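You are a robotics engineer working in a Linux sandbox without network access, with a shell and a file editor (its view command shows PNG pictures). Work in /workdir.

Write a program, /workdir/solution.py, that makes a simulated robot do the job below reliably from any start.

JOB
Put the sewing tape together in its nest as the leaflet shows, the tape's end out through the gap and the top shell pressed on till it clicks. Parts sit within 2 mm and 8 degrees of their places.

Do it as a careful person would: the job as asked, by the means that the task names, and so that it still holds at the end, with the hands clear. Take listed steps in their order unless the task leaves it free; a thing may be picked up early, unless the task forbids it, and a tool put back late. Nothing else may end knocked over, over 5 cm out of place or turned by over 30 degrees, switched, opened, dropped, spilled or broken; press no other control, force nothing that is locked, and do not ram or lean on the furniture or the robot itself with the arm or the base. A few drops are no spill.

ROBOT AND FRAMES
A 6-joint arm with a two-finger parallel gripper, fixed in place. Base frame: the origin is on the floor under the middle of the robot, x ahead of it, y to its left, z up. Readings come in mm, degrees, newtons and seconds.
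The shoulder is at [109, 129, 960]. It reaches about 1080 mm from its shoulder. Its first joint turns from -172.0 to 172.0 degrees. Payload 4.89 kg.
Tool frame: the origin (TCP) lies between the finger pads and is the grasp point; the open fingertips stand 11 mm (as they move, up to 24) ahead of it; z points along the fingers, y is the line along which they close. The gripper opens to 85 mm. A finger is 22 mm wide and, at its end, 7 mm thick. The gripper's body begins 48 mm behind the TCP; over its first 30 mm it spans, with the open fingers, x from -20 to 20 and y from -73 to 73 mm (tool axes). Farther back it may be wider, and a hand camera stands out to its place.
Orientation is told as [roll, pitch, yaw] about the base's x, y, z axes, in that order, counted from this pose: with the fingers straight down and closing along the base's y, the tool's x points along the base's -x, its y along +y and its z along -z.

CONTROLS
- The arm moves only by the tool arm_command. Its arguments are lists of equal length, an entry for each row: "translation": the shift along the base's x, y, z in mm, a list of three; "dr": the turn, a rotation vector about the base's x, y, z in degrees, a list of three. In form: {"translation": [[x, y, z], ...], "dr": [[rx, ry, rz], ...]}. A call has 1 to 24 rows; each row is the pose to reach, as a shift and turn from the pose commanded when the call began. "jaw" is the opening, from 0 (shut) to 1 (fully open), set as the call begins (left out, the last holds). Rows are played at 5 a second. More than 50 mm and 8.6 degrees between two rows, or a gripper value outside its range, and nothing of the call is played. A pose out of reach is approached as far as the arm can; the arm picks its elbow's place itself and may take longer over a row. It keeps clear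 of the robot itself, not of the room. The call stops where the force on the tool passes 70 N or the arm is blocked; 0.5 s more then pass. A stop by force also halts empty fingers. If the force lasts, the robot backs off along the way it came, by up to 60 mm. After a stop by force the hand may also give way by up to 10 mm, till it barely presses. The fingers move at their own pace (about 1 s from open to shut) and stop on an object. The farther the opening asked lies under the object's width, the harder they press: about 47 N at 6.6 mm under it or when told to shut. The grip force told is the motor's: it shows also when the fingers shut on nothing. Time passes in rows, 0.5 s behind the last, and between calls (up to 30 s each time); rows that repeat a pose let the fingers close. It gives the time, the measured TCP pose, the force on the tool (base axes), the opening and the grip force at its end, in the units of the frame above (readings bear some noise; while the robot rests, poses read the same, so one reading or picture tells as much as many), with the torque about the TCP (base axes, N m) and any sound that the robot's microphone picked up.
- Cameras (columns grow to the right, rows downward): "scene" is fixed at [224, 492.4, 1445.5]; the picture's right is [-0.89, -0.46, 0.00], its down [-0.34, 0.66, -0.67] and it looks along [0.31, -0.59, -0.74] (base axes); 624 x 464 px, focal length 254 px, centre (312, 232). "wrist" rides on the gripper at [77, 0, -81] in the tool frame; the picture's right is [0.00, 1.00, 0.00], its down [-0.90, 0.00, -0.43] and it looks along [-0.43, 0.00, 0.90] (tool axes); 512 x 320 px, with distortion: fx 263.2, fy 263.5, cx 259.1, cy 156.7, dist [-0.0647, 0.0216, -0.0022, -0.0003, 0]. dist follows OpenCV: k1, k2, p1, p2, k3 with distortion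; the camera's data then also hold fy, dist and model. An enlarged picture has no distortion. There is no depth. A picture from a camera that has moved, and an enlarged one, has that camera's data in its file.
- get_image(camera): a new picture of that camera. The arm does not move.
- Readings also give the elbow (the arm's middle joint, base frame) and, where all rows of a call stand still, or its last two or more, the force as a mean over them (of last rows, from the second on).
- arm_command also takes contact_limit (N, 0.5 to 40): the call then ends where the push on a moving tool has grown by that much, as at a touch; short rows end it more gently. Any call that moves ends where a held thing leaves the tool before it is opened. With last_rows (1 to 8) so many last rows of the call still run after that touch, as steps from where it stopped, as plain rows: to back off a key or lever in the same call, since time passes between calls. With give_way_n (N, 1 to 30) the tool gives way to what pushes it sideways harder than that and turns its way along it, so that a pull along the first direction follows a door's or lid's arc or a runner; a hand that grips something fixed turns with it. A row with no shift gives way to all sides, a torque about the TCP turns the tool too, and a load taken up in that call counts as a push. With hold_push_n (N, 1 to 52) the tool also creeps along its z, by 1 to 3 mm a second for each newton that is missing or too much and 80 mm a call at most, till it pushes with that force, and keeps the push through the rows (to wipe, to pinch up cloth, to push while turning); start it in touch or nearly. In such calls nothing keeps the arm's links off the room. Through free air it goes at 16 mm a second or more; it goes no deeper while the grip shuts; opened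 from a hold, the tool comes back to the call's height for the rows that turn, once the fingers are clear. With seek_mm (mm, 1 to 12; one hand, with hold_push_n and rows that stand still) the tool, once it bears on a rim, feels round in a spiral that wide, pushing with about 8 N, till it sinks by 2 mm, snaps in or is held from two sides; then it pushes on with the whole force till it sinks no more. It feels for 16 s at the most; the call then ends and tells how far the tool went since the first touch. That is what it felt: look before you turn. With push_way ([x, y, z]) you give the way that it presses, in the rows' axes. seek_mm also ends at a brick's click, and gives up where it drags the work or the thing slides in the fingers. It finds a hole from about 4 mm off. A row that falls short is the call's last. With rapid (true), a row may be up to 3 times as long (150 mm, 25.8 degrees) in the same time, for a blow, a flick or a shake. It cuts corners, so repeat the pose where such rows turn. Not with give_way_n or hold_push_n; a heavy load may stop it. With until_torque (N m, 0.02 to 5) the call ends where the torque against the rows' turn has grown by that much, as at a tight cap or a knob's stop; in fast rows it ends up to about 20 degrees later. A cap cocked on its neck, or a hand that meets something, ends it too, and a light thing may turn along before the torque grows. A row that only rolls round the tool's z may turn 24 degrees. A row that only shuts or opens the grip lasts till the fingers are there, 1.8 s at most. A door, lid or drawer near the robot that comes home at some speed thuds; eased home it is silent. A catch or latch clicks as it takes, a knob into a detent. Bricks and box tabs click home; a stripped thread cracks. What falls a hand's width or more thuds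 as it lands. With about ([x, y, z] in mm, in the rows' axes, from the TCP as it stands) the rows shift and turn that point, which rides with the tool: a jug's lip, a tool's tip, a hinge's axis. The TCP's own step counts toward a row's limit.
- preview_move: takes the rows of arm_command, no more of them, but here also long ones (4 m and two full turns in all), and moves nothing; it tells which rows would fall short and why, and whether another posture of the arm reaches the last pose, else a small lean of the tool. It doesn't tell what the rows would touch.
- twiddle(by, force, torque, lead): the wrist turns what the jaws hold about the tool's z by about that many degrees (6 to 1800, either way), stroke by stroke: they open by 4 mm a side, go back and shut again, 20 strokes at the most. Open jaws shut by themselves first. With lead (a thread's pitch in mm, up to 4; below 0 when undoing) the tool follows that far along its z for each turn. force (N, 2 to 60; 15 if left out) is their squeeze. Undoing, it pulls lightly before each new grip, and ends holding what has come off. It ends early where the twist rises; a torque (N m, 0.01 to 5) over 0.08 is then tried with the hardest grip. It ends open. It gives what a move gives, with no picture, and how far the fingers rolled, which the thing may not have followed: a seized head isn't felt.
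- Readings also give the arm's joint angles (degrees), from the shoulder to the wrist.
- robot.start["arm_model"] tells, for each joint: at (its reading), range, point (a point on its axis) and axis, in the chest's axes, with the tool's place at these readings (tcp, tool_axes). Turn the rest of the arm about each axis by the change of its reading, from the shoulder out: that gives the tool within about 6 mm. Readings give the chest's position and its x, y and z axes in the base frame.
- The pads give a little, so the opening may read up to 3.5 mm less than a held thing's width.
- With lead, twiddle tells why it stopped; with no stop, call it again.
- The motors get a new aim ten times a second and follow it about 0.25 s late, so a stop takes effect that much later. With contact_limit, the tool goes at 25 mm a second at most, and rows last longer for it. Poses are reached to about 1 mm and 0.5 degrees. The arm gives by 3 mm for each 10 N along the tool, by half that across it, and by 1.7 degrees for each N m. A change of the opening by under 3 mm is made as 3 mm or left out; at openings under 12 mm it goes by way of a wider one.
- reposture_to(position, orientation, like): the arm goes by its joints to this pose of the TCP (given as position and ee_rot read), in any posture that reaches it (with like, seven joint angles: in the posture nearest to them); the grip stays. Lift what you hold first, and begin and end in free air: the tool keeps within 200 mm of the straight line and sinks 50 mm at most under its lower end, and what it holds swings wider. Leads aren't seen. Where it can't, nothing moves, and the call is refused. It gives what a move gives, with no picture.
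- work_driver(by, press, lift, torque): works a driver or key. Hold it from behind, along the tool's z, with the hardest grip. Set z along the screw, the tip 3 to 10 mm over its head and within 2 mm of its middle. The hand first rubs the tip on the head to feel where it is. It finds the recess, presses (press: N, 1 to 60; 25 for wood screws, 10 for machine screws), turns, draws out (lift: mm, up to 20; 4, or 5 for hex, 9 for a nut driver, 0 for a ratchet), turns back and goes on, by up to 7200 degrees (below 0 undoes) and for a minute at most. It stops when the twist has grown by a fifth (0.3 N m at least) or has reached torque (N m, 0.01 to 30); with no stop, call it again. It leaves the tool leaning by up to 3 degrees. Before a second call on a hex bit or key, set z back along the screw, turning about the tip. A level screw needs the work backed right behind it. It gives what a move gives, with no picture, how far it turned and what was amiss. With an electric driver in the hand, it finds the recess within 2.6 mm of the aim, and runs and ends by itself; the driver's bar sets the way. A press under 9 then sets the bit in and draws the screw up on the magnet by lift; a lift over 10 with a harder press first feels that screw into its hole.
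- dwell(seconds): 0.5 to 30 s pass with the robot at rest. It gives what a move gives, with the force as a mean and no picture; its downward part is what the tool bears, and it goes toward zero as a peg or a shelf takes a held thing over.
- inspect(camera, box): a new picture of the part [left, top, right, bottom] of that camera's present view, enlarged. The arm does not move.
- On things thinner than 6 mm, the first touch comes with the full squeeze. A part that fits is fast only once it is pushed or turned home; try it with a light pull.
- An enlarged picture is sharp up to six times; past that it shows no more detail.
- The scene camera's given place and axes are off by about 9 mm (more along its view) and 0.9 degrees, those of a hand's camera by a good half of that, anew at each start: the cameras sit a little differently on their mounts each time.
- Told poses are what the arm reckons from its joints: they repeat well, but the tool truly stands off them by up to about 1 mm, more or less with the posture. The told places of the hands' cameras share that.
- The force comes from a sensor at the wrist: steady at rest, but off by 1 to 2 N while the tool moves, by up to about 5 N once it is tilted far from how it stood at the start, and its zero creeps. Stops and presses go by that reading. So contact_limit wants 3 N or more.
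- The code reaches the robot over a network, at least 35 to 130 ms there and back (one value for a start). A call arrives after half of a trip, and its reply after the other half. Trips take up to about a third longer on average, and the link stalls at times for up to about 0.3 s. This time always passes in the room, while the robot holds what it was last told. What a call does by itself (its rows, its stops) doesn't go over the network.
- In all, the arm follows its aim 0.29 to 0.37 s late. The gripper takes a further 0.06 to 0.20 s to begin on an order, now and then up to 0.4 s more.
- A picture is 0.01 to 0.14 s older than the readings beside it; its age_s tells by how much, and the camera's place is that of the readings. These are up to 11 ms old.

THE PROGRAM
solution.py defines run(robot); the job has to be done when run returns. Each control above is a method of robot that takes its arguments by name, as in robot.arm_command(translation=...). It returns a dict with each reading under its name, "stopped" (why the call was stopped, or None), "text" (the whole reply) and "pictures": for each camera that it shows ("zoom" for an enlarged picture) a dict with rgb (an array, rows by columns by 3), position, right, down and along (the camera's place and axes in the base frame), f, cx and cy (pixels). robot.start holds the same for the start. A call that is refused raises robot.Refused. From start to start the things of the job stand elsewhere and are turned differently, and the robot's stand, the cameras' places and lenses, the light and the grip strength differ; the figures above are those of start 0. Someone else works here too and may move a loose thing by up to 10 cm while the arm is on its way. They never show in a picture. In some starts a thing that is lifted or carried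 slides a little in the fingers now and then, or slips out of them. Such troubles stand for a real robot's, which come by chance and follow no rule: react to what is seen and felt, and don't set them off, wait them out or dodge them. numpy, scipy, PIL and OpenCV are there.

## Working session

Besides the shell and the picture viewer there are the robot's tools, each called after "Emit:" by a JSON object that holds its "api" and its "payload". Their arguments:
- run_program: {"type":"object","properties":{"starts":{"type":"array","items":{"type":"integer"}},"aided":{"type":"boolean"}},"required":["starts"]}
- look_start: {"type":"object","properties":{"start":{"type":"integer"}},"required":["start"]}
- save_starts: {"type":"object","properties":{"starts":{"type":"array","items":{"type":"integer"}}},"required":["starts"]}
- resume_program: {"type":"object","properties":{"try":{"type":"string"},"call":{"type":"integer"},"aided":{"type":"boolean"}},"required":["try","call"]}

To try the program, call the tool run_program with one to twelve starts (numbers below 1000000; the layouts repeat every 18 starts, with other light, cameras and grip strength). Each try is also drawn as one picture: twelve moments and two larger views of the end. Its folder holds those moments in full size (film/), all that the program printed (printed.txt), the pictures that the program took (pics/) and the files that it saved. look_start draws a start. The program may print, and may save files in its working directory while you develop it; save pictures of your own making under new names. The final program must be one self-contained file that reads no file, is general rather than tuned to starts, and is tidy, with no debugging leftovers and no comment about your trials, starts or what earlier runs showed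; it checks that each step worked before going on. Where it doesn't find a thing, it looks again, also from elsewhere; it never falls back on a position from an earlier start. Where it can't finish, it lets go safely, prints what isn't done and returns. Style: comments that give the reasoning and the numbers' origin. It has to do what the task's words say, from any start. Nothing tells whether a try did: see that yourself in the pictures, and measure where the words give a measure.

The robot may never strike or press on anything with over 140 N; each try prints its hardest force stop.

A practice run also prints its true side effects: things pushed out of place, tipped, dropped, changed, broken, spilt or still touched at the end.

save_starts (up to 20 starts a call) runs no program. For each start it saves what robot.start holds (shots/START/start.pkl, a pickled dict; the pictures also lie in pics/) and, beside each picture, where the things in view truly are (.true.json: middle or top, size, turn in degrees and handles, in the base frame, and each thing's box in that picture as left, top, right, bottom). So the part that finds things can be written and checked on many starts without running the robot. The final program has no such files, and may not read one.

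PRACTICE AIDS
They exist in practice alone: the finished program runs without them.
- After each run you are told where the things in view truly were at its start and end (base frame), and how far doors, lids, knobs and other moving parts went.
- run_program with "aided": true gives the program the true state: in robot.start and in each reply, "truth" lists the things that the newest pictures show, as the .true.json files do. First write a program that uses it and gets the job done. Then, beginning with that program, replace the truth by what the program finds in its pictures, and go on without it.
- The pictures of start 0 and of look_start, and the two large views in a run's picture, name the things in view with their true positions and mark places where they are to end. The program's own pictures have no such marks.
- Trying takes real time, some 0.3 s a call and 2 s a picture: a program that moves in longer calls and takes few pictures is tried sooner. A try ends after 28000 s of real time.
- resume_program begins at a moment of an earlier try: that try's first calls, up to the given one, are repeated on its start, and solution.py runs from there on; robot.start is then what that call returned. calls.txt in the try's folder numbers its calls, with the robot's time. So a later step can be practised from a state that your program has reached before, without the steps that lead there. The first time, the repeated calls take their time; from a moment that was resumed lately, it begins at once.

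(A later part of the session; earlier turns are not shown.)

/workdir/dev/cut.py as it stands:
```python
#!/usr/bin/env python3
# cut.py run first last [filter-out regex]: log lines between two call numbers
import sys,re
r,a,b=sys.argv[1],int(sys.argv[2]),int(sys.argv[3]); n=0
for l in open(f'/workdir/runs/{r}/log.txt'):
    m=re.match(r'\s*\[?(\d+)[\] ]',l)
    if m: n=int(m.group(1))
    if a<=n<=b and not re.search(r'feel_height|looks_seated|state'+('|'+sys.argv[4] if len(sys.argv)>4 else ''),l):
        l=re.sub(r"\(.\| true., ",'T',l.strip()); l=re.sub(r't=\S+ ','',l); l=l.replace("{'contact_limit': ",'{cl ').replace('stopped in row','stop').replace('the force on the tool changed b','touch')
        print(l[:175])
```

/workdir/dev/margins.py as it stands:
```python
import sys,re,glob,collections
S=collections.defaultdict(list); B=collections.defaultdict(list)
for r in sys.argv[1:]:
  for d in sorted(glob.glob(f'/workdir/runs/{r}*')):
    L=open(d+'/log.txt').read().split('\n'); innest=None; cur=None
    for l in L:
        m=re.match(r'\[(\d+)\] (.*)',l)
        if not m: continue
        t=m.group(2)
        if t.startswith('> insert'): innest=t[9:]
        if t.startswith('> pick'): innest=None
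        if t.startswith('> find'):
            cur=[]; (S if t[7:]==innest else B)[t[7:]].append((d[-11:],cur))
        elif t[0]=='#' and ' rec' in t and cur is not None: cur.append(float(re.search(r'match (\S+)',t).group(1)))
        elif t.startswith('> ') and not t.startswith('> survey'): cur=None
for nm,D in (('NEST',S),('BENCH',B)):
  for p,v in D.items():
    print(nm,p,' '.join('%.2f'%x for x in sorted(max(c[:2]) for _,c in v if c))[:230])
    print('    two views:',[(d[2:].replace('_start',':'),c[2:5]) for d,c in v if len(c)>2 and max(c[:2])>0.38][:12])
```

Emit:
{"api": "run_program", "payload": {"starts": [69,70,71,72,73,74,75,76,77,79,81,85], "aided": true}}

```text
start 69: the program ran to its end; ended at 519 s after 304 calls; force stops 0; side effects: none; picture: runs/060_start69/film.png
truly, at the start (base frame, mm): lower tape shell middle [666.0, 141.0, 740.0], turned 127.0 degrees; spring drum middle [927.0, 335.0, 734.0], turned 58.0 degrees; tape spool middle [555.0, 168.0, 737.0], turned 122.0 degrees; brake ring middle [850.0, 287.0, 751.0], turned 9.0 degrees; rewind button middle [871.0, 371.0, 735.0], turned -161.0 degrees; top tape shell middle [439.0, 274.0, 738.0], turned 3.0 degrees
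truly, at the end (base frame, mm): lower tape shell middle [661.0, 274.0, 752.0], turned 0.0 degrees; tape spool middle [660.0, 263.0, 751.0], turned -3.0 degrees; rewind button middle [661.0, 270.0, 765.0], turned 139.0 degrees; top tape shell middle [661.0, 270.0, 757.0], turned 0.0 degrees; small parts board middle [829.0, 256.0, 741.0], turned 9.0 degrees; sewing tape leaflet middle [751.0, 513.0, 863.0], turned -5.0 degrees; press ram middle [1077.0, 327.0, 797.0], turned 0.0 degrees; eyelet die middle [1077.0, 265.0, 754.0], turned 0.0 degrees
[303] The sewing tape is put together and its top shell is pressed home.
[304] cpu 58

start 70: the program ran to its end; ended at 597 s after 345 calls; force stops 0; side effects: none; picture: runs/060_start70/film.png
truly, at the start (base frame, mm): lower tape shell middle [595.0, 101.0, 740.0], turned -142.0 degrees; spring drum middle [703.0, 361.0, 734.0], turned -151.0 degrees; tape spool middle [493.0, 263.0, 737.0], turned 160.0 degrees; rewind button middle [791.0, 360.0, 735.0], turned 169.0 degrees; top tape shell middle [687.0, 140.0, 738.0], turned -8.0 degrees; door lever middle [189.0, 772.0, 1021.0], turned to -0.0 degrees (shut 0.0, open 40.0); light switch rocker middle [550.0, 733.0, 1193.0], turned to 7.0 degrees (shut -7.0, open 7.0)
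truly, at the end (base frame, mm): lower tape shell middle [711.0, 274.0, 752.0], turned 0.0 degrees; tape spool middle [711.0, 262.0, 751.0], turned -1.0 degrees; rewind button middle [711.0, 270.0, 765.0], turned -55.0 degrees; top tape shell middle [711.0, 270.0, 757.0], turned 0.0 degrees; small parts board middle [867.0, 238.0, 741.0], turned -4.0 degrees; sewing tape leaflet middle [689.0, 538.0, 863.0], turned 8.0 degrees; press ram middle [1127.0, 327.0, 797.0], turned 0.0 degrees
truly, parts that move: door lever turns from 0 (shut) to 40 (open) degrees: -0 at the start, -0 to -0 on the way, -0 at the end; light switch rocker turns from -7 (shut) to 7 (open) degrees: 7 at the start, 7 to 7 on the way, 7 at the end
[184] the spool cannot be fitted as it is held; trying again
[344] The sewing tape is put together and its top shell is pressed home.
[345] cpu 79

start 71: the program ran to its end; ended at 546 s after 308 calls; force stops 0; side effects: none; picture: runs/060_start71/film.png
truly, at the start (base frame, mm): lower tape shell middle [646.0, 10.0, 740.0], turned -172.0 degrees; tape spool middle [792.0, 10.0, 737.0], turned 156.0 degrees; top tape shell middle [576.0, 180.0, 738.0], turned -138.0 degrees; door lever middle [189.0, 622.0, 1021.0], turned to -0.0 degrees (shut 0.0, open 40.0); sewing tape leaflet middle [661.0, 408.0, 863.0], turned 9.0 degrees; light switch rocker middle [550.0, 583.0, 1193.0], turned to 7.0 degrees (shut -7.0, open 7.0)
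truly, at the end (base frame, mm): lower tape shell middle [710.0, 124.0, 752.0], turned 0.0 degrees; tape spool middle [711.0, 112.0, 751.0], turned 1.0 degrees; rewind button middle [711.0, 120.0, 765.0], turned 85.0 degrees; top tape shell middle [710.0, 120.0, 757.0], turned 0.0 degrees; small parts board middle [887.0, 137.0, 741.0], turned -16.0 degrees; sewing tape leaflet middle [661.0, 408.0, 863.0], turned 9.0 degrees; press ram middle [1127.0, 177.0, 797.0], turned 0.0 degrees
truly, parts that move: door lever turns from 0 (shut) to 40 (open) degrees: -0 at the start, -0 to -0 on the way, -0 at the end; light switch rocker turns from -7 (shut) to 7 (open) degrees: 7 at the start, 7 to 7 on the way, 7 at the end
[307] The sewing tape is put together and its top shell is pressed home.
[308] cpu 63

start 72: the program ran to its end; ended at 552 s after 330 calls; force stops 0; side effects: none; picture: runs/060_start72/film.png
truly, at the start (base frame, mm): lower tape shell middle [594.0, 137.0, 740.0], turned 180.0 degrees; spring drum middle [544.0, 367.0, 734.0], turned 76.0 degrees; tape spool middle [491.0, 222.0, 737.0], turned -20.0 degrees; brake ring middle [853.0, 294.0, 751.0], turned -5.0 degrees; button spring middle [714.0, 306.0, 745.0], turned -110.0 degrees; top tape shell middle [488.0, 117.0, 738.0], turned 122.0 degrees
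truly, at the end (base frame, mm): lower tape shell middle [660.0, 274.0, 752.0], turned 0.0 degrees; tape spool middle [661.0, 262.0, 751.0], turned -1.0 degrees; rewind button middle [661.0, 269.0, 765.0], turned -50.0 degrees; top tape shell middle [660.0, 270.0, 757.0], turned 1.0 degrees; small parts board middle [825.0, 268.0, 741.0], turned -5.0 degrees; sewing tape leaflet middle [601.0, 536.0, 863.0], turned -4.0 degrees; press ram middle [1077.0, 327.0, 797.0], turned 0.0 degrees
[150] the spool is no longer where it was; trying again
[329] The sewing tape is put together and its top shell is pressed home.
[330] cpu 64

start 73: the program ran to its end; ended at 597 s after 350 calls; force stops 0; side effects: none; picture: runs/060_start73/film.png
truly, at the start (base frame, mm): lower tape shell middle [660.0, 48.0, 740.0], turned -105.0 degrees; spring drum middle [610.0, 148.0, 734.0], turned 63.0 degrees; tape spool middle [525.0, 178.0, 737.0], turned -96.0 degrees; brake ring middle [897.0, 128.0, 751.0], turned 34.0 degrees; rewind button middle [515.0, 108.0, 735.0], turned 54.0 degrees; top tape shell middle [611.0, 285.0, 738.0], turned -80.0 degrees; door lever middle [189.0, 672.0, 1021.0], turned to -0.0 degrees (shut 0.0, open 40.0); sewing tape leaflet middle [767.0, 439.0, 863.0], turned 1.0 degrees
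truly, at the end (base frame, mm): lower tape shell middle [710.0, 173.0, 752.0], turned 1.0 degrees; tape spool middle [710.0, 162.0, 751.0], turned 1.0 degrees; rewind button middle [710.0, 170.0, 765.0], turned 53.0 degrees; top tape shell middle [710.0, 170.0, 757.0], turned 0.0 degrees; small parts board middle [892.0, 90.0, 741.0], turned 34.0 degrees; sewing tape leaflet middle [767.0, 439.0, 863.0], turned 1.0 degrees; press ram middle [1127.0, 227.0, 797.0], turned 0.0 degrees; eyelet die middle [1127.0, 165.0, 754.0], turned 0.0 degrees
truly, parts that move: door lever turns from 0 (shut) to 40 (open) degrees: -0 at the start, -0 to -0 on the way, -0 at the end
[231] the rewind button is no longer where it was; trying again
[270] the rewind button has slid in the fingers; trying again
[349] The sewing tape is put together and its top shell is pressed home.
[350] cpu 83

start 74: the program ran to its end; ended at 623 s after 366 calls; force stops 0; side effects: none; picture: runs/060_start74/film.png
truly, at the start (base frame, mm): lower tape shell middle [758.0, 8.0, 740.0], turned 180.0 degrees; spring drum middle [767.0, 256.0, 734.0], turned 30.0 degrees; tape spool middle [598.0, 229.0, 737.0], turned -109.0 degrees; top tape shell middle [590.0, 85.0, 738.0], turned 176.0 degrees; door lever middle [239.0, 672.0, 1021.0], turned to -0.0 degrees (shut 0.0, open 40.0); light switch rocker middle [600.0, 633.0, 1193.0], turned to 7.0 degrees (shut -7.0, open 7.0)
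truly, at the end (base frame, mm): lower tape shell middle [761.0, 173.0, 752.0], turned 0.0 degrees; tape spool middle [761.0, 161.0, 751.0], turned 2.0 degrees; rewind button middle [760.0, 169.0, 765.0], turned -161.0 degrees; top tape shell middle [761.0, 170.0, 757.0], turned 0.0 degrees; small parts board middle [887.0, 221.0, 741.0], turned 11.0 degrees; sewing tape leaflet middle [809.0, 437.0, 863.0], turned -9.0 degrees; press ram middle [1177.0, 227.0, 797.0], turned 0.0 degrees; eyelet die middle [1177.0, 165.0, 754.0], turned 0.0 degrees
truly, parts that move: door lever turns from 0 (shut) to 40 (open) degrees: -0 at the start, -0 to -0 on the way, -0 at the end; light switch rocker turns from -7 (shut) to 7 (open) degrees: 7 at the start, 7 to 7 on the way, 7 at the end
[365] The sewing tape is put together and its top shell is pressed home.
[366] cpu 72

start 75: the program ran to its end; ended at 629 s after 358 calls; force stops 0; side effects: none; picture: runs/060_start75/film.png
truly, at the start (base frame, mm): lower tape shell middle [469.0, 361.0, 740.0], turned -141.0 degrees; spring drum middle [650.0, 370.0, 734.0], turned 165.0 degrees; tape spool middle [507.0, 188.0, 737.0], turned 16.0 degrees; button spring middle [549.0, 355.0, 733.0], turned -61.0 degrees; rewind button middle [675.0, 345.0, 735.0], turned 53.0 degrees; top tape shell middle [649.0, 148.0, 738.0], turned 135.0 degrees
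truly, at the end (base frame, mm): lower tape shell middle [660.0, 273.0, 752.0], turned 0.0 degrees; tape spool middle [661.0, 262.0, 751.0], turned 3.0 degrees; rewind button middle [660.0, 269.0, 765.0], turned -28.0 degrees; top tape shell middle [660.0, 270.0, 757.0], turned 1.0 degrees; small parts board middle [805.0, 251.0, 741.0], turned -14.0 degrees; sewing tape leaflet middle [605.0, 533.0, 863.0], turned -4.0 degrees; press ram middle [1077.0, 327.0, 797.0], turned 0.0 degrees
[357] The sewing tape is put together and its top shell is pressed home.
[358] cpu 80

start 76: the program ran to its end; ended at 585 s after 369 calls; force stops 0; side effects: none; picture: runs/060_start76/film.png
truly, at the start (base frame, mm): lower tape shell middle [862.0, 87.0, 740.0], turned 132.0 degrees; spring drum middle [635.0, 157.0, 734.0], turned 165.0 degrees; tape spool middle [622.0, 270.0, 737.0], turned 116.0 degrees; brake ring middle [1067.0, 232.0, 751.0], turned 21.0 degrees; rewind button middle [735.0, 49.0, 735.0], turned 177.0 degrees; top tape shell middle [726.0, 314.0, 738.0], turned -68.0 degrees; door lever middle [339.0, 722.0, 1021.0], turned to -0.0 degrees (shut 0.0, open 40.0); light switch rocker middle [700.0, 683.0, 1193.0], turned to 7.0 degrees (shut -7.0, open 7.0)
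truly, at the end (base frame, mm): lower tape shell middle [860.0, 223.0, 752.0], turned 0.0 degrees; tape spool middle [860.0, 212.0, 751.0], turned -1.0 degrees; rewind button middle [861.0, 219.0, 765.0], turned -123.0 degrees; top tape shell middle [860.0, 219.0, 757.0], turned 0.0 degrees; small parts board middle [1054.0, 196.0, 741.0], turned 21.0 degrees; sewing tape leaflet middle [841.0, 501.0, 863.0], turned -10.0 degrees; press ram middle [1277.0, 276.0, 797.0], turned 0.0 degrees; eyelet die middle [1277.0, 214.0, 754.0], turned 0.0 degrees
truly, parts that move: door lever turns from 0 (shut) to 40 (open) degrees: -0 at the start, -0 to -0 on the way, -0 at the end; light switch rocker turns from -7 (shut) to 7 (open) degrees: 7 at the start, 7 to 7 on the way, 7 at the end
[368] The sewing tape is put together and its top shell is pressed home.
[369] cpu 59

start 77: the program ran to its end; ended at 545 s after 312 calls; force stops 0; side effects: none; picture: runs/060_start77/film.png
truly, at the start (base frame, mm): lower tape shell middle [574.0, 227.0, 740.0], turned 167.0 degrees; spring drum middle [465.0, 251.0, 734.0], turned -37.0 degrees; tape spool middle [694.0, 166.0, 737.0], turned 67.0 degrees; brake ring middle [883.0, 322.0, 751.0], turned 0.0 degrees; rewind button middle [771.0, 222.0, 735.0], turned -108.0 degrees; top tape shell middle [477.0, 414.0, 738.0], turned -143.0 degrees; small parts board middle [858.0, 294.0, 741.0], turned 0.0 degrees
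truly, at the end (base frame, mm): lower tape shell middle [660.0, 323.0, 752.0], turned 0.0 degrees; tape spool middle [660.0, 311.0, 751.0], turned -2.0 degrees; rewind button middle [660.0, 320.0, 765.0], turned -33.0 degrees; top tape shell middle [660.0, 319.0, 757.0], turned -1.0 degrees; small parts board middle [858.0, 294.0, 741.0], turned 0.0 degrees; sewing tape leaflet middle [658.0, 584.0, 863.0], turned 3.0 degrees; press ram middle [1077.0, 377.0, 797.0], turned 0.0 degrees; eyelet die middle [1077.0, 315.0, 754.0], turned 0.0 degrees
[311] The sewing tape is put together and its top shell is pressed home.
[312] cpu 79

start 79: the program ran to its end; ended at 676 s after 425 calls; force stops 0; side effects: none; picture: runs/060_start79/film.png
truly, at the start (base frame, mm): lower tape shell middle [757.0, 64.0, 740.0], turned 128.0 degrees; tape spool middle [660.0, 116.0, 737.0], turned -41.0 degrees; rewind button middle [843.0, 111.0, 747.0], turned -83.0 degrees; top tape shell middle [851.0, 78.0, 738.0], turned -46.0 degrees; door lever middle [289.0, 722.0, 1021.0], turned to -0.0 degrees (shut 0.0, open 40.0)
truly, at the end (base frame, mm): lower tape shell middle [810.0, 223.0, 752.0], turned -1.0 degrees; tape spool middle [810.0, 211.0, 751.0], turned 0.0 degrees; rewind button middle [810.0, 219.0, 765.0], turned 85.0 degrees; top tape shell middle [810.0, 219.0, 757.0], turned -1.0 degrees; small parts board middle [982.0, 150.0, 741.0], turned 27.0 degrees; sewing tape leaflet middle [773.0, 469.0, 863.0], turned 6.0 degrees; press ram middle [1227.0, 277.0, 797.0], turned 0.0 degrees
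truly, parts that move: door lever turns from 0 (shut) to 40 (open) degrees: -0 at the start, -0 to -0 on the way, -0 at the end
[424] The sewing tape is put together and its top shell is pressed home.
[425] cpu 85

start 81: the program ran to its end; ended at 746 s after 415 calls; force stops 1, the hardest at 70 N; side effects: none; picture: runs/060_start81/film.png
truly, at the start (base frame, mm): lower tape shell middle [806.0, 97.0, 740.0], turned -140.0 degrees; spring drum middle [847.0, 173.0, 734.0], turned -158.0 degrees; tape spool middle [759.0, 325.0, 737.0], turned 175.0 degrees; brake ring middle [967.0, 306.0, 751.0], turned 18.0 degrees; button spring middle [517.0, 224.0, 733.0], turned -71.0 degrees; top tape shell middle [678.0, 335.0, 738.0], turned 24.0 degrees
truly, at the end (base frame, mm): lower tape shell middle [760.0, 224.0, 752.0], turned 0.0 degrees; tape spool middle [761.0, 213.0, 751.0], turned 3.0 degrees; rewind button middle [761.0, 220.0, 765.0], turned 36.0 degrees; top tape shell middle [760.0, 220.0, 757.0], turned 0.0 degrees; small parts board middle [952.0, 272.0, 741.0], turned 18.0 degrees; sewing tape leaflet middle [721.0, 500.0, 863.0], turned 5.0 degrees; press ram middle [1177.0, 277.0, 797.0], turned 0.0 degrees; eyelet die middle [1177.0, 215.0, 754.0], turned 0.0 degrees
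[132] the arm stopped: stopped in row 4: the force on the tool passed its limit at 70 N (the readings are from after the stop); the commanded pose is now the measured one; trying again
[414] The sewing tape is put together and its top shell is pressed home.
[415] cpu 72

start 85: the program ran to its end; ended at 796 s after 469 calls; force stops 0; side effects: none; picture: runs/060_start85/film.png
truly, at the start (base frame, mm): lower tape shell middle [687.0, 371.0, 740.0], turned 32.0 degrees; tape spool middle [458.0, 270.0, 737.0], turned -2.0 degrees; brake ring middle [872.0, 334.0, 751.0], turned -36.0 degrees; top tape shell middle [755.0, 170.0, 738.0], turned -56.0 degrees; sewing tape leaflet middle [668.0, 549.0, 863.0], turned -7.0 degrees
truly, at the end (base frame, mm): lower tape shell middle [661.0, 274.0, 752.0], turned 1.0 degrees; tape spool middle [661.0, 262.0, 751.0], turned -1.0 degrees; rewind button middle [661.0, 270.0, 765.0], turned 150.0 degrees; top tape shell middle [661.0, 270.0, 757.0], turned 0.0 degrees; small parts board middle [835.0, 326.0, 741.0], turned -36.0 degrees; sewing tape leaflet middle [668.0, 549.0, 863.0], turned -7.0 degrees; press ram middle [1077.0, 327.0, 797.0], turned 0.0 degrees
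[468] The sewing tape is put together and its top shell is pressed home.
[469] cpu 81
```

```bash
cd /workdir && ls && ls src dev && cat build.sh && python3 dev/sum.py 060 | head -80
```

```text
__pycache__
build.sh
dev
final_v1.py
final_v2.py
pics
runs
shots
solution.py
src
src_backup_052
src_old
start0
dev:
cal0.pkl
cfg.py
common.py
cut.py
dims.py
fit0.py
hook.py
load.py
main.py
margins.py
mont.py
ortho.py
probe1.py
probe10.py
probe11.py
probe12.py
probe13.py
probe14.py
probe15.py
probe2.py
probe3.py
probe4.py
probe5.py
probe6.py
probe7.py
probe8.py
probe9.py
run_aided.py
setup.py
sum.py
t_far.py
t_flip.py
t_giveup.py
t_leaf.py
t_second.py
t_short.py
t_tumble.py

src:
a_geometry.py
b_things.py
c_arm.py
d_vision.py
e_survey.py
f_eye.py
g_bench.py
h_finder.py
i_handler.py
j_fitter.py
k_wedge.py
l_job.py
#!/bin/bash
# build.sh [dev files...]
cd /workdir; cat src/[a-z]_*.py "$@" > solution.py; python3 -m py_compile solution.py
060_start69 SURVEY cf0.81 dz0.44 
  98  shell: hold0.75 hold0.74 st0.97 in proud0.06 cf0.93 dz0.15 
  130 g drum: hold1.00 hold1.00 st0.82 st0.85 in proud0.31 cf0.97 dz0.31 
  159 spool: hold0.93 hold0.95 st0.74 st0.72 in proud0.63 cf0.71 dz0.0 
  187 e ring: hold0.96 hold0.98 st0.64 st0.70 in proud0.26 cf0.56 dz0.13 
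  215 spring: hold0.73 hold0.81 st0.68 st0.66 in proud0.15 cf0.65 dz0.18 
  241 button: hold0.80 hold0.82 st0.71 in proud0.25 cf0.74 dz0.34 
  272  shell: hold0.80 hold0.81 st0.64 st0.82 in proud0.12 click proud-0.99 [303 The sewing tape is put together and its top shell is pressed]
060_start70 SURVEY SURVEY cf0.78 dz0.24 
  123  shell: hold0.94 hold0.93 st0.94 in proud0.21 cf0.99 dz0.32 
  155 g drum: hold1.00 hold1.00 st0.88 st0.85 in proud0.1 cf0.97 dz0.39 
  184 spool: [184 the spool cannot be fitted as it is held] <184 set_aside> cf0.92 dz0.07 
  200 spool: hold0.93 hold0.91 st0.92 st0.74 in proud0.3 cf0.70 dz0.0 
  229 e ring: hold0.95 hold0.96 st0.86 st0.62 in proud0.35 cf0.81 dz0.43 
  257 spring: hold0.82 hold0.87 st0.67 st0.67 in proud0.15 cf0.74 dz0.27 
  282 button: hold0.93 hold0.86 st0.88 in proud0.25 cf0.60 dz0.34 
  313  shell: hold0.79 hold0.81 st0.76 st0.68 in proud0.28 click proud-1.12 [344 The sewing tape is put together and its top shell is pressed]
060_start71 SURVEY cf0.76 dz0.26 
  98  shell: hold0.91 hold0.91 st0.91 in proud0.03 cf0.99 dz0.3 
  127 g drum: hold1.00 hold1.00 st0.90 st0.88 in proud-0.09 cf0.99 dz0.39 
  156 spool: hold0.93 hold0.94 st0.83 st0.76 in proud0.23 cf0.68 dz0.0 
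  184 e ring: hold0.85 hold0.85 st0.78 st0.67 in proud0.16 cf0.81 dz0.22 
  212 spring: hold0.75 hold0.77 st0.85 st0.60 in proud-0.05 cf0.81 dz0.27 
  237 button: hold0.95 hold0.94 st0.79 in proud0.05 cf0.44 dz0.46 
  278  shell: hold0.75 hold0.78 st0.90 st0.74 in proud0.07 click proud-1.03 [307 The sewing tape is put together and its top shell is pressed]
060_start72 SURVEY cf0.86 dz0.26 
  97  shell: hold0.81 hold0.76 st1.00 in proud0.21 cf0.99 dz0.05 
  126 g drum: hold0.98 hold0.78 st0.86 st0.86 in proud-0.05 cf0.00 [150 the spool is no longer where it was] SURVEY cf0.94 dz0.34 
  187 spool: hold0.91 hold0.94 st1.00 st1.00 in proud0.38 cf0.69 dz0.0 
  215 e ring: hold0.88 hold0.85 st0.92 st0.72 in proud0.25 cf0.70 dz0.17 
  243 spring: hold0.77 hold0.86 st0.83 st0.65 in proud-0.0 cf0.74 dz0.22 
  268 button: hold0.87 hold0.80 st0.83 in proud0.1 cf0.83 dz0.21 
  299  shell: hold0.67 hold0.70 st0.88 st0.73 in proud0.44 click proud-1.05 [329 The sewing tape is put together and its top shell is pressed]
060_start73 SURVEY cf0.85 dz0.4 
  97  shell: hold0.87 hold0.91 st0.94 in proud0.23 cf0.97 dz0.08 
  125 g drum: hold1.00 hold1.00 st0.92 st0.90 in proud-0.0 cf0.95 dz0.38 
  155 spool: hold0.85 hold0.87 st0.89 st0.94 in proud0.29 cf0.70 dz-0.0 
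  183 e ring: hold0.82 hold0.87 st0.90 st0.73 in proud0.5 cf0.94 dz0.12 
  211 spring: hold0.65 hold0.75 st0.88 st0.63 in proud0.15 cf0.01 [231 the rewind button is no longer where it was] SURVEY cf0.78 dz0.28 
  267 button: hold0.79 hold0.83 [270 the rewind button has slid in the fingers] <270 set_aside> cf0.69 dz0.38 
  286 button: hold0.80 hold0.87 st0.88 in proud0.45 cf0.81 dz0.4 
  320  shell: hold0.82 hold0.81 st0.89 st0.79 in proud0.18 click proud-0.92 [349 The sewing tape is put together and its top shell is pressed]
060_start74 SURVEY SURVEY cf0.81 dz0.06 
  158  shell: hold0.87 hold0.85 st1.00 in proud0.15 cf0.92 dz0.1 
  187 g drum: hold1.00 hold0.79 st0.89 st0.85 in proud-0.1 cf0.96 dz0.09 
  216 spool: hold0.80 hold0.84 st0.92 st0.88 in proud0.3 cf0.70 dz0.0 
  244 e ring: hold0.90 hold0.88 st0.89 st0.62 in proud0.25 cf0.90 dz0.13 
  272 spring: hold0.78 hold0.78 st0.89 st0.52 in proud0.15 cf0.88 dz-0.09 
  299 button: hold0.73 hold0.84 st0.89 in proud0.25 cf0.85 dz0.34 
  335  shell: hold0.83 hold0.83 st0.82 st0.62 in proud0.48 click proud-1.02 [365 The sewing tape is put together and its top shell is pressed]
060_start75 SURVEY cf0.79 dz0.17 
  101  shell: hold0.89 hold0.91 st0.94 in proud0.04 cf0.92 dz0.42 
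  133 g drum: hold0.85 hold0.85 st0.82 st0.81 in proud0.09 cf0.96 dz0.23 
  163 spool: hold0.94 hold0.94 st0.85 st0.71 in proud0.33 cf0.72 dz-0.0 
  191 e ring: hold0.90 hold0.90 st0.76 st0.78 in proud0.34 cf0.79 dz0.11 
  219 spring: hold0.85 hold0.88 st0.62 st0.69 in proud0.05 cf0.78 dz0.2 <255 set_aside> cf0.79 dz0.1 
  283 button: hold0.81 hold0.84 st0.71 in proud0.05 cf0.87 dz0.37 
  324  shell: hold0.68 hold0.67 st0.88 st0.64 in proud0.17 click proud-0.93 [357 The sewing tape is put together and its top shell is pressed]
060_start76 SURVEY SURVEY cf0.83 dz0.44 
  162  shell: hold0.85 hold0.85 st1.00 in proud0.13 cf0.96 dz0.44 
  190 g drum: hold0.98 hold0.98 st0.93 st0.93 in proud0.16 cf0.96 dz0.16 
  219 spool: hold0.88 hold0.85 st0.90 st0.65 in proud0.56 cf0.82 dz-0.0 
  247 e ring: hold0.90 hold0.90 st0.89 st0.60 in proud0.13 cf0.81 dz0.03 
  277 spring: hold0.85 hold0.88 st0.89 st0.62 in proud0.1 cf0.78 dz0.12 
  302 button: hold0.86 hold0.86 st0.89 in proud0.1 cf0.83 dz0.17 
  333  shell: hold0.87 hold0.87 st0.89 st0.85 in proud0.03 click proud-1.07 [368 The sewing tape is put together and its top shell is pressed]
060_start77 SURVEY cf0.85 dz0.24 
  109  shell: hold0.80 hold0.80 st0.99 in proud0.03 cf1.00 dz0.19 
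  138 g drum: hold1.00 hold0.80 st0.93 st0.93 in proud0.2 cf0.97 dz0.55 
  167 spool: hold0.94 hold0.94 st0.85 st0.65 in proud0.33 cf0.72 dz0.0 
  195 e ring: hold0.98 hold0.98 st0.89 st0.58 in proud0.15 cf0.66 dz0.23 
  223 spring: hold0.81 hold0.81 st0.89 st0.65 in proud0.05 cf0.77 dz-0.03 
  248 button: hold0.86 hold0.87 st0.86 in proud0.15 cf0.84 dz0.34 
  279  shell: hold0.83 hold0.85 st0.92 st0.88 in proud0.07 click proud-0.99 [311 The sewing tape is put together and its top shell is pressed]
060_start79 SURVEY <87 back_shell> cf0.83 dz0.39 SURVEY cf0.81 dz0.09 
  189  shell: hold0.76 hold0.72 st0.95 in proud0.01 cf0.78 dz0.03 
  217 g drum: hold1.00 hold1.00 st0.94 st0.93 in proud0.15 cf0.95 dz0.41 
  246 spool: hold0.87 hold0.87 st0.93 st0.72 in proud0.28 cf0.61 dz0.0 
  274 e ring: hold0.97 hold0.95 st0.89 st0.72 in proud0.47 cf0.77 dz0.07 
  302 spring: hold0.80 hold0.80 st0.89 st0.67 in proud0.3 cf0.78 dz0.23 
```

```bash
cd /workdir && python3 dev/margins.py 060 | head -60; python3 dev/cut.py 060_start70 170 186 | cut -c1-220 | head -80
```

```text
NEST lower shell 0.62 0.67 0.67 0.71 0.71 0.81 0.81 0.82 0.83 0.85 0.89 0.89
    two views: [('0:69', [0.49, 0.28, 0.24]), ('0:70', [0.5, 0.65, 0.67]), ('0:75', [0.42, 0.61, 0.67])]
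NEST spring drum 0.75 0.76 0.76 0.76 0.78 0.81 0.81 0.96 0.99 1.00 1.00 1.00
    two views: []
NEST spool 0.86 0.90 0.91 0.91 0.92 0.92 0.94 0.94 0.96 0.96 0.98 0.99 0.99
    two views: []
NEST brake ring 0.75 0.79 0.85 0.90 0.90 0.90 0.90 0.91 0.91 0.94 0.95 0.97
    two views: []
NEST rewind button 0.34 0.80 0.81 0.81 0.81 0.83 0.84 0.84 0.85 0.85 0.87 0.90 0.92
    two views: []
NEST top shell 0.62 0.71 0.79 0.83 0.86 0.86 0.88 0.89 0.90 0.92 0.92 0.92 0.93 0.93 0.94 0.94 0.94 0.96 0.96 0.96 0.96 0.96 0.97 0.97
    two views: [('0:69', [0.78, 0.53, 0.39])]
BENCH top shell 0.00 0.02 0.84 0.86 0.90 0.91 0.92 0.93 0.94 0.94 0.94 0.95 0.95 0.96 0.96 0.97 0.98 0.98 0.99 0.99 0.99 0.99 0.99 0.99 0.99 0.99 0.99 1.00 1.00 1.00 1.00 1.00 1.00 1.00 1.00 1.00 1.00 1.00 1.00 1.00 1.00
    two views: []
BENCH lower shell 0.00 0.85 0.86 0.88 0.89 0.89 0.89 0.90 0.90 0.90 0.90 0.90 0.90 0.90 0.90 0.92 0.92 0.92 0.92 0.92 0.92 0.92 0.93 0.94
    two views: []
BENCH spring drum 0.78 0.78 0.79 0.82 0.83 0.83 0.83 0.85 0.86 0.97 0.97 0.99 1.00 1.00 1.00 1.00 1.00 1.00 1.00 1.00 1.00 1.00 1.00 1.00
    two views: []
BENCH spool 0.01 0.90 0.92 0.94 0.94 0.95 0.95 0.95 0.96 0.96 0.97 0.97 0.97 0.97 0.97 0.97 0.97 0.97 0.97 0.98 0.99 0.99 0.99 0.99 0.99
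    two views: []
BENCH brake ring 0.70 0.78 0.81 0.84 0.85 0.85 0.87 0.88 0.88 0.88 0.88 0.88 0.89 0.90 0.90 0.90 0.91 0.91 0.92 0.92 0.92 0.94 0.95 0.97
    two views: []
BENCH button spring 0.00 0.76 0.94 0.95 1.00 1.00 1.00 1.00 1.00 1.00 1.00 1.00 1.00 1.00 1.00 1.00 1.00 1.00 1.00 1.00 1.00 1.00 1.00 1.00
    two views: []
BENCH rewind button 0.00 0.03 0.45 0.47 0.47 0.61 0.65 0.69 0.74 0.82 0.83 0.85 0.85 0.86 0.87 0.88 0.90 0.90 0.92 0.92 0.92 0.92 0.92 0.94 0.94 0.94 0.95 0.95 0.97
    two views: [('0:75', [0.86, 0.4, 0.78]), ('0:75', [0.97, 0.42, 0.79]), ('0:75', [0.97, 0.35, 0.81]), ('0:85', [0.53, 0.62, 0.32]), ('0:85', [0.49, 0.6, 0.19])]
170 rows=4 {'jaw': 0.106} -> [768.9, 285.7, 810.4] [0.1, 11.6, 15.2] F=[0.0, -0.4, -0.6] gap=9.2 g=0.1
171 rows=5  -> [710.6, 269.7, 796.9] [0.1, -0.2, 15.1] F=[-0.4, -0.2, 0.6] gap=9.2 g=0.0
172 rows=22 {cl 3.5} -> [710.7, 269.5, 776.1] [0.1, -0.2, 15.1] F=[-0.3, -0.4, 0.7] gap=9.2 g=0.1 stop 14: touch
[172] < feel_seated 0.1
[172] > find spool
173 rows=9  -> [548.6, 272.2, 795.9] [0.0, 11.4, 15.1] F=[0.4, -0.3, 0.1] gap=9.2 g=0.1
[175] #45 rec1 spool [491.11 255.05 729.94] yaw -0.0 slant 0.1 match 0.95 T[493.0, 263.0, 737.0], [730.0, 744.0], 160.0, 0)
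[175] #46 rec1 spool [491.12 255.06 730.  ] yaw 70.1 slant 0.1 match 0.94 T[493.0, 263.0, 737.0], [730.0, 744.0], 160.0, 0)
[175] > pick spool
176 rows=6 {'jaw': 0.6} -> [548.8, 272.1, 795.9] [0.0, 11.4, 15.1] F=[0.2, -0.1, 0.1] gap=50.8 g=0.0
177 rows=14  -> [490.8, 255.0, 786.9] [0.0, 0.1, 100.4] F=[0.0, 0.3, 0.7] gap=50.8 g=0.0
[177] > confirm spool
[179] #47 confirm spool [491.19 255.1  730.44] yaw 70.2 slant 0.0 match 0.89 T[493.0, 263.0, 737.0], [730.0, 744.0], 160.0, 0)
[179] #48 confirm spool [491.27 255.36 730.19] yaw 70.2 slant 0.6 match 0.97 T[493.0, 263.0, 737.0], [730.0, 744.0], 160.0, 0)
180 rows=2  -> [490.9, 254.7, 768.5] [0.0, 0.1, 100.4] F=[-0.2, -0.2, 0.6] gap=50.8 g=0.0
[180] > reach_down spool
181 rows=15 {cl 3.5} -> [490.8, 254.9, 751.3] [0.0, 0.1, 100.4] F=[0.1, -0.1, 0.8] gap=50.8 g=0.1 stop 15: touch
182 rows=5  -> [491.1, 254.9, 757.5] [0.0, 0.1, 100.4] F=[-0.3, -0.4, -0.2] gap=50.8 g=0.2
[182] < reach_down 0.39
183 rows=4 {'jaw': 0.482} -> [491.1, 254.9, 757.5] [0.0, 0.1, 100.4] F=[-0.7, -0.2, -0.3] gap=44.8 g=19.6
184 rows=6 {cl 15} -> [491.5, 254.9, 773.1] [0.0, 0.1, 100.4] F=[-0.4, 0.2, -0.6] gap=44.8 g=19.3
[184] > insert spool
[184] ! insert: the spool cannot be fitted as it is held
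[184] PRINT the spool cannot be fitted as it is held; trying again
[184] > set_aside
185 rows=8  -> [535.2, 268.8, 775.0] [-0.2, -0.4, 104.9] F=[-0.1, -0.3, 0.5] gap=44.8 g=19.2
186 rows=17 {cl 3.5} -> [535.4, 269.1, 757.5] [-0.1, -0.4, 104.9] F=[-0.6, 0.1, 1.1] gap=44.8 g=19.6 stop 15: touch
```

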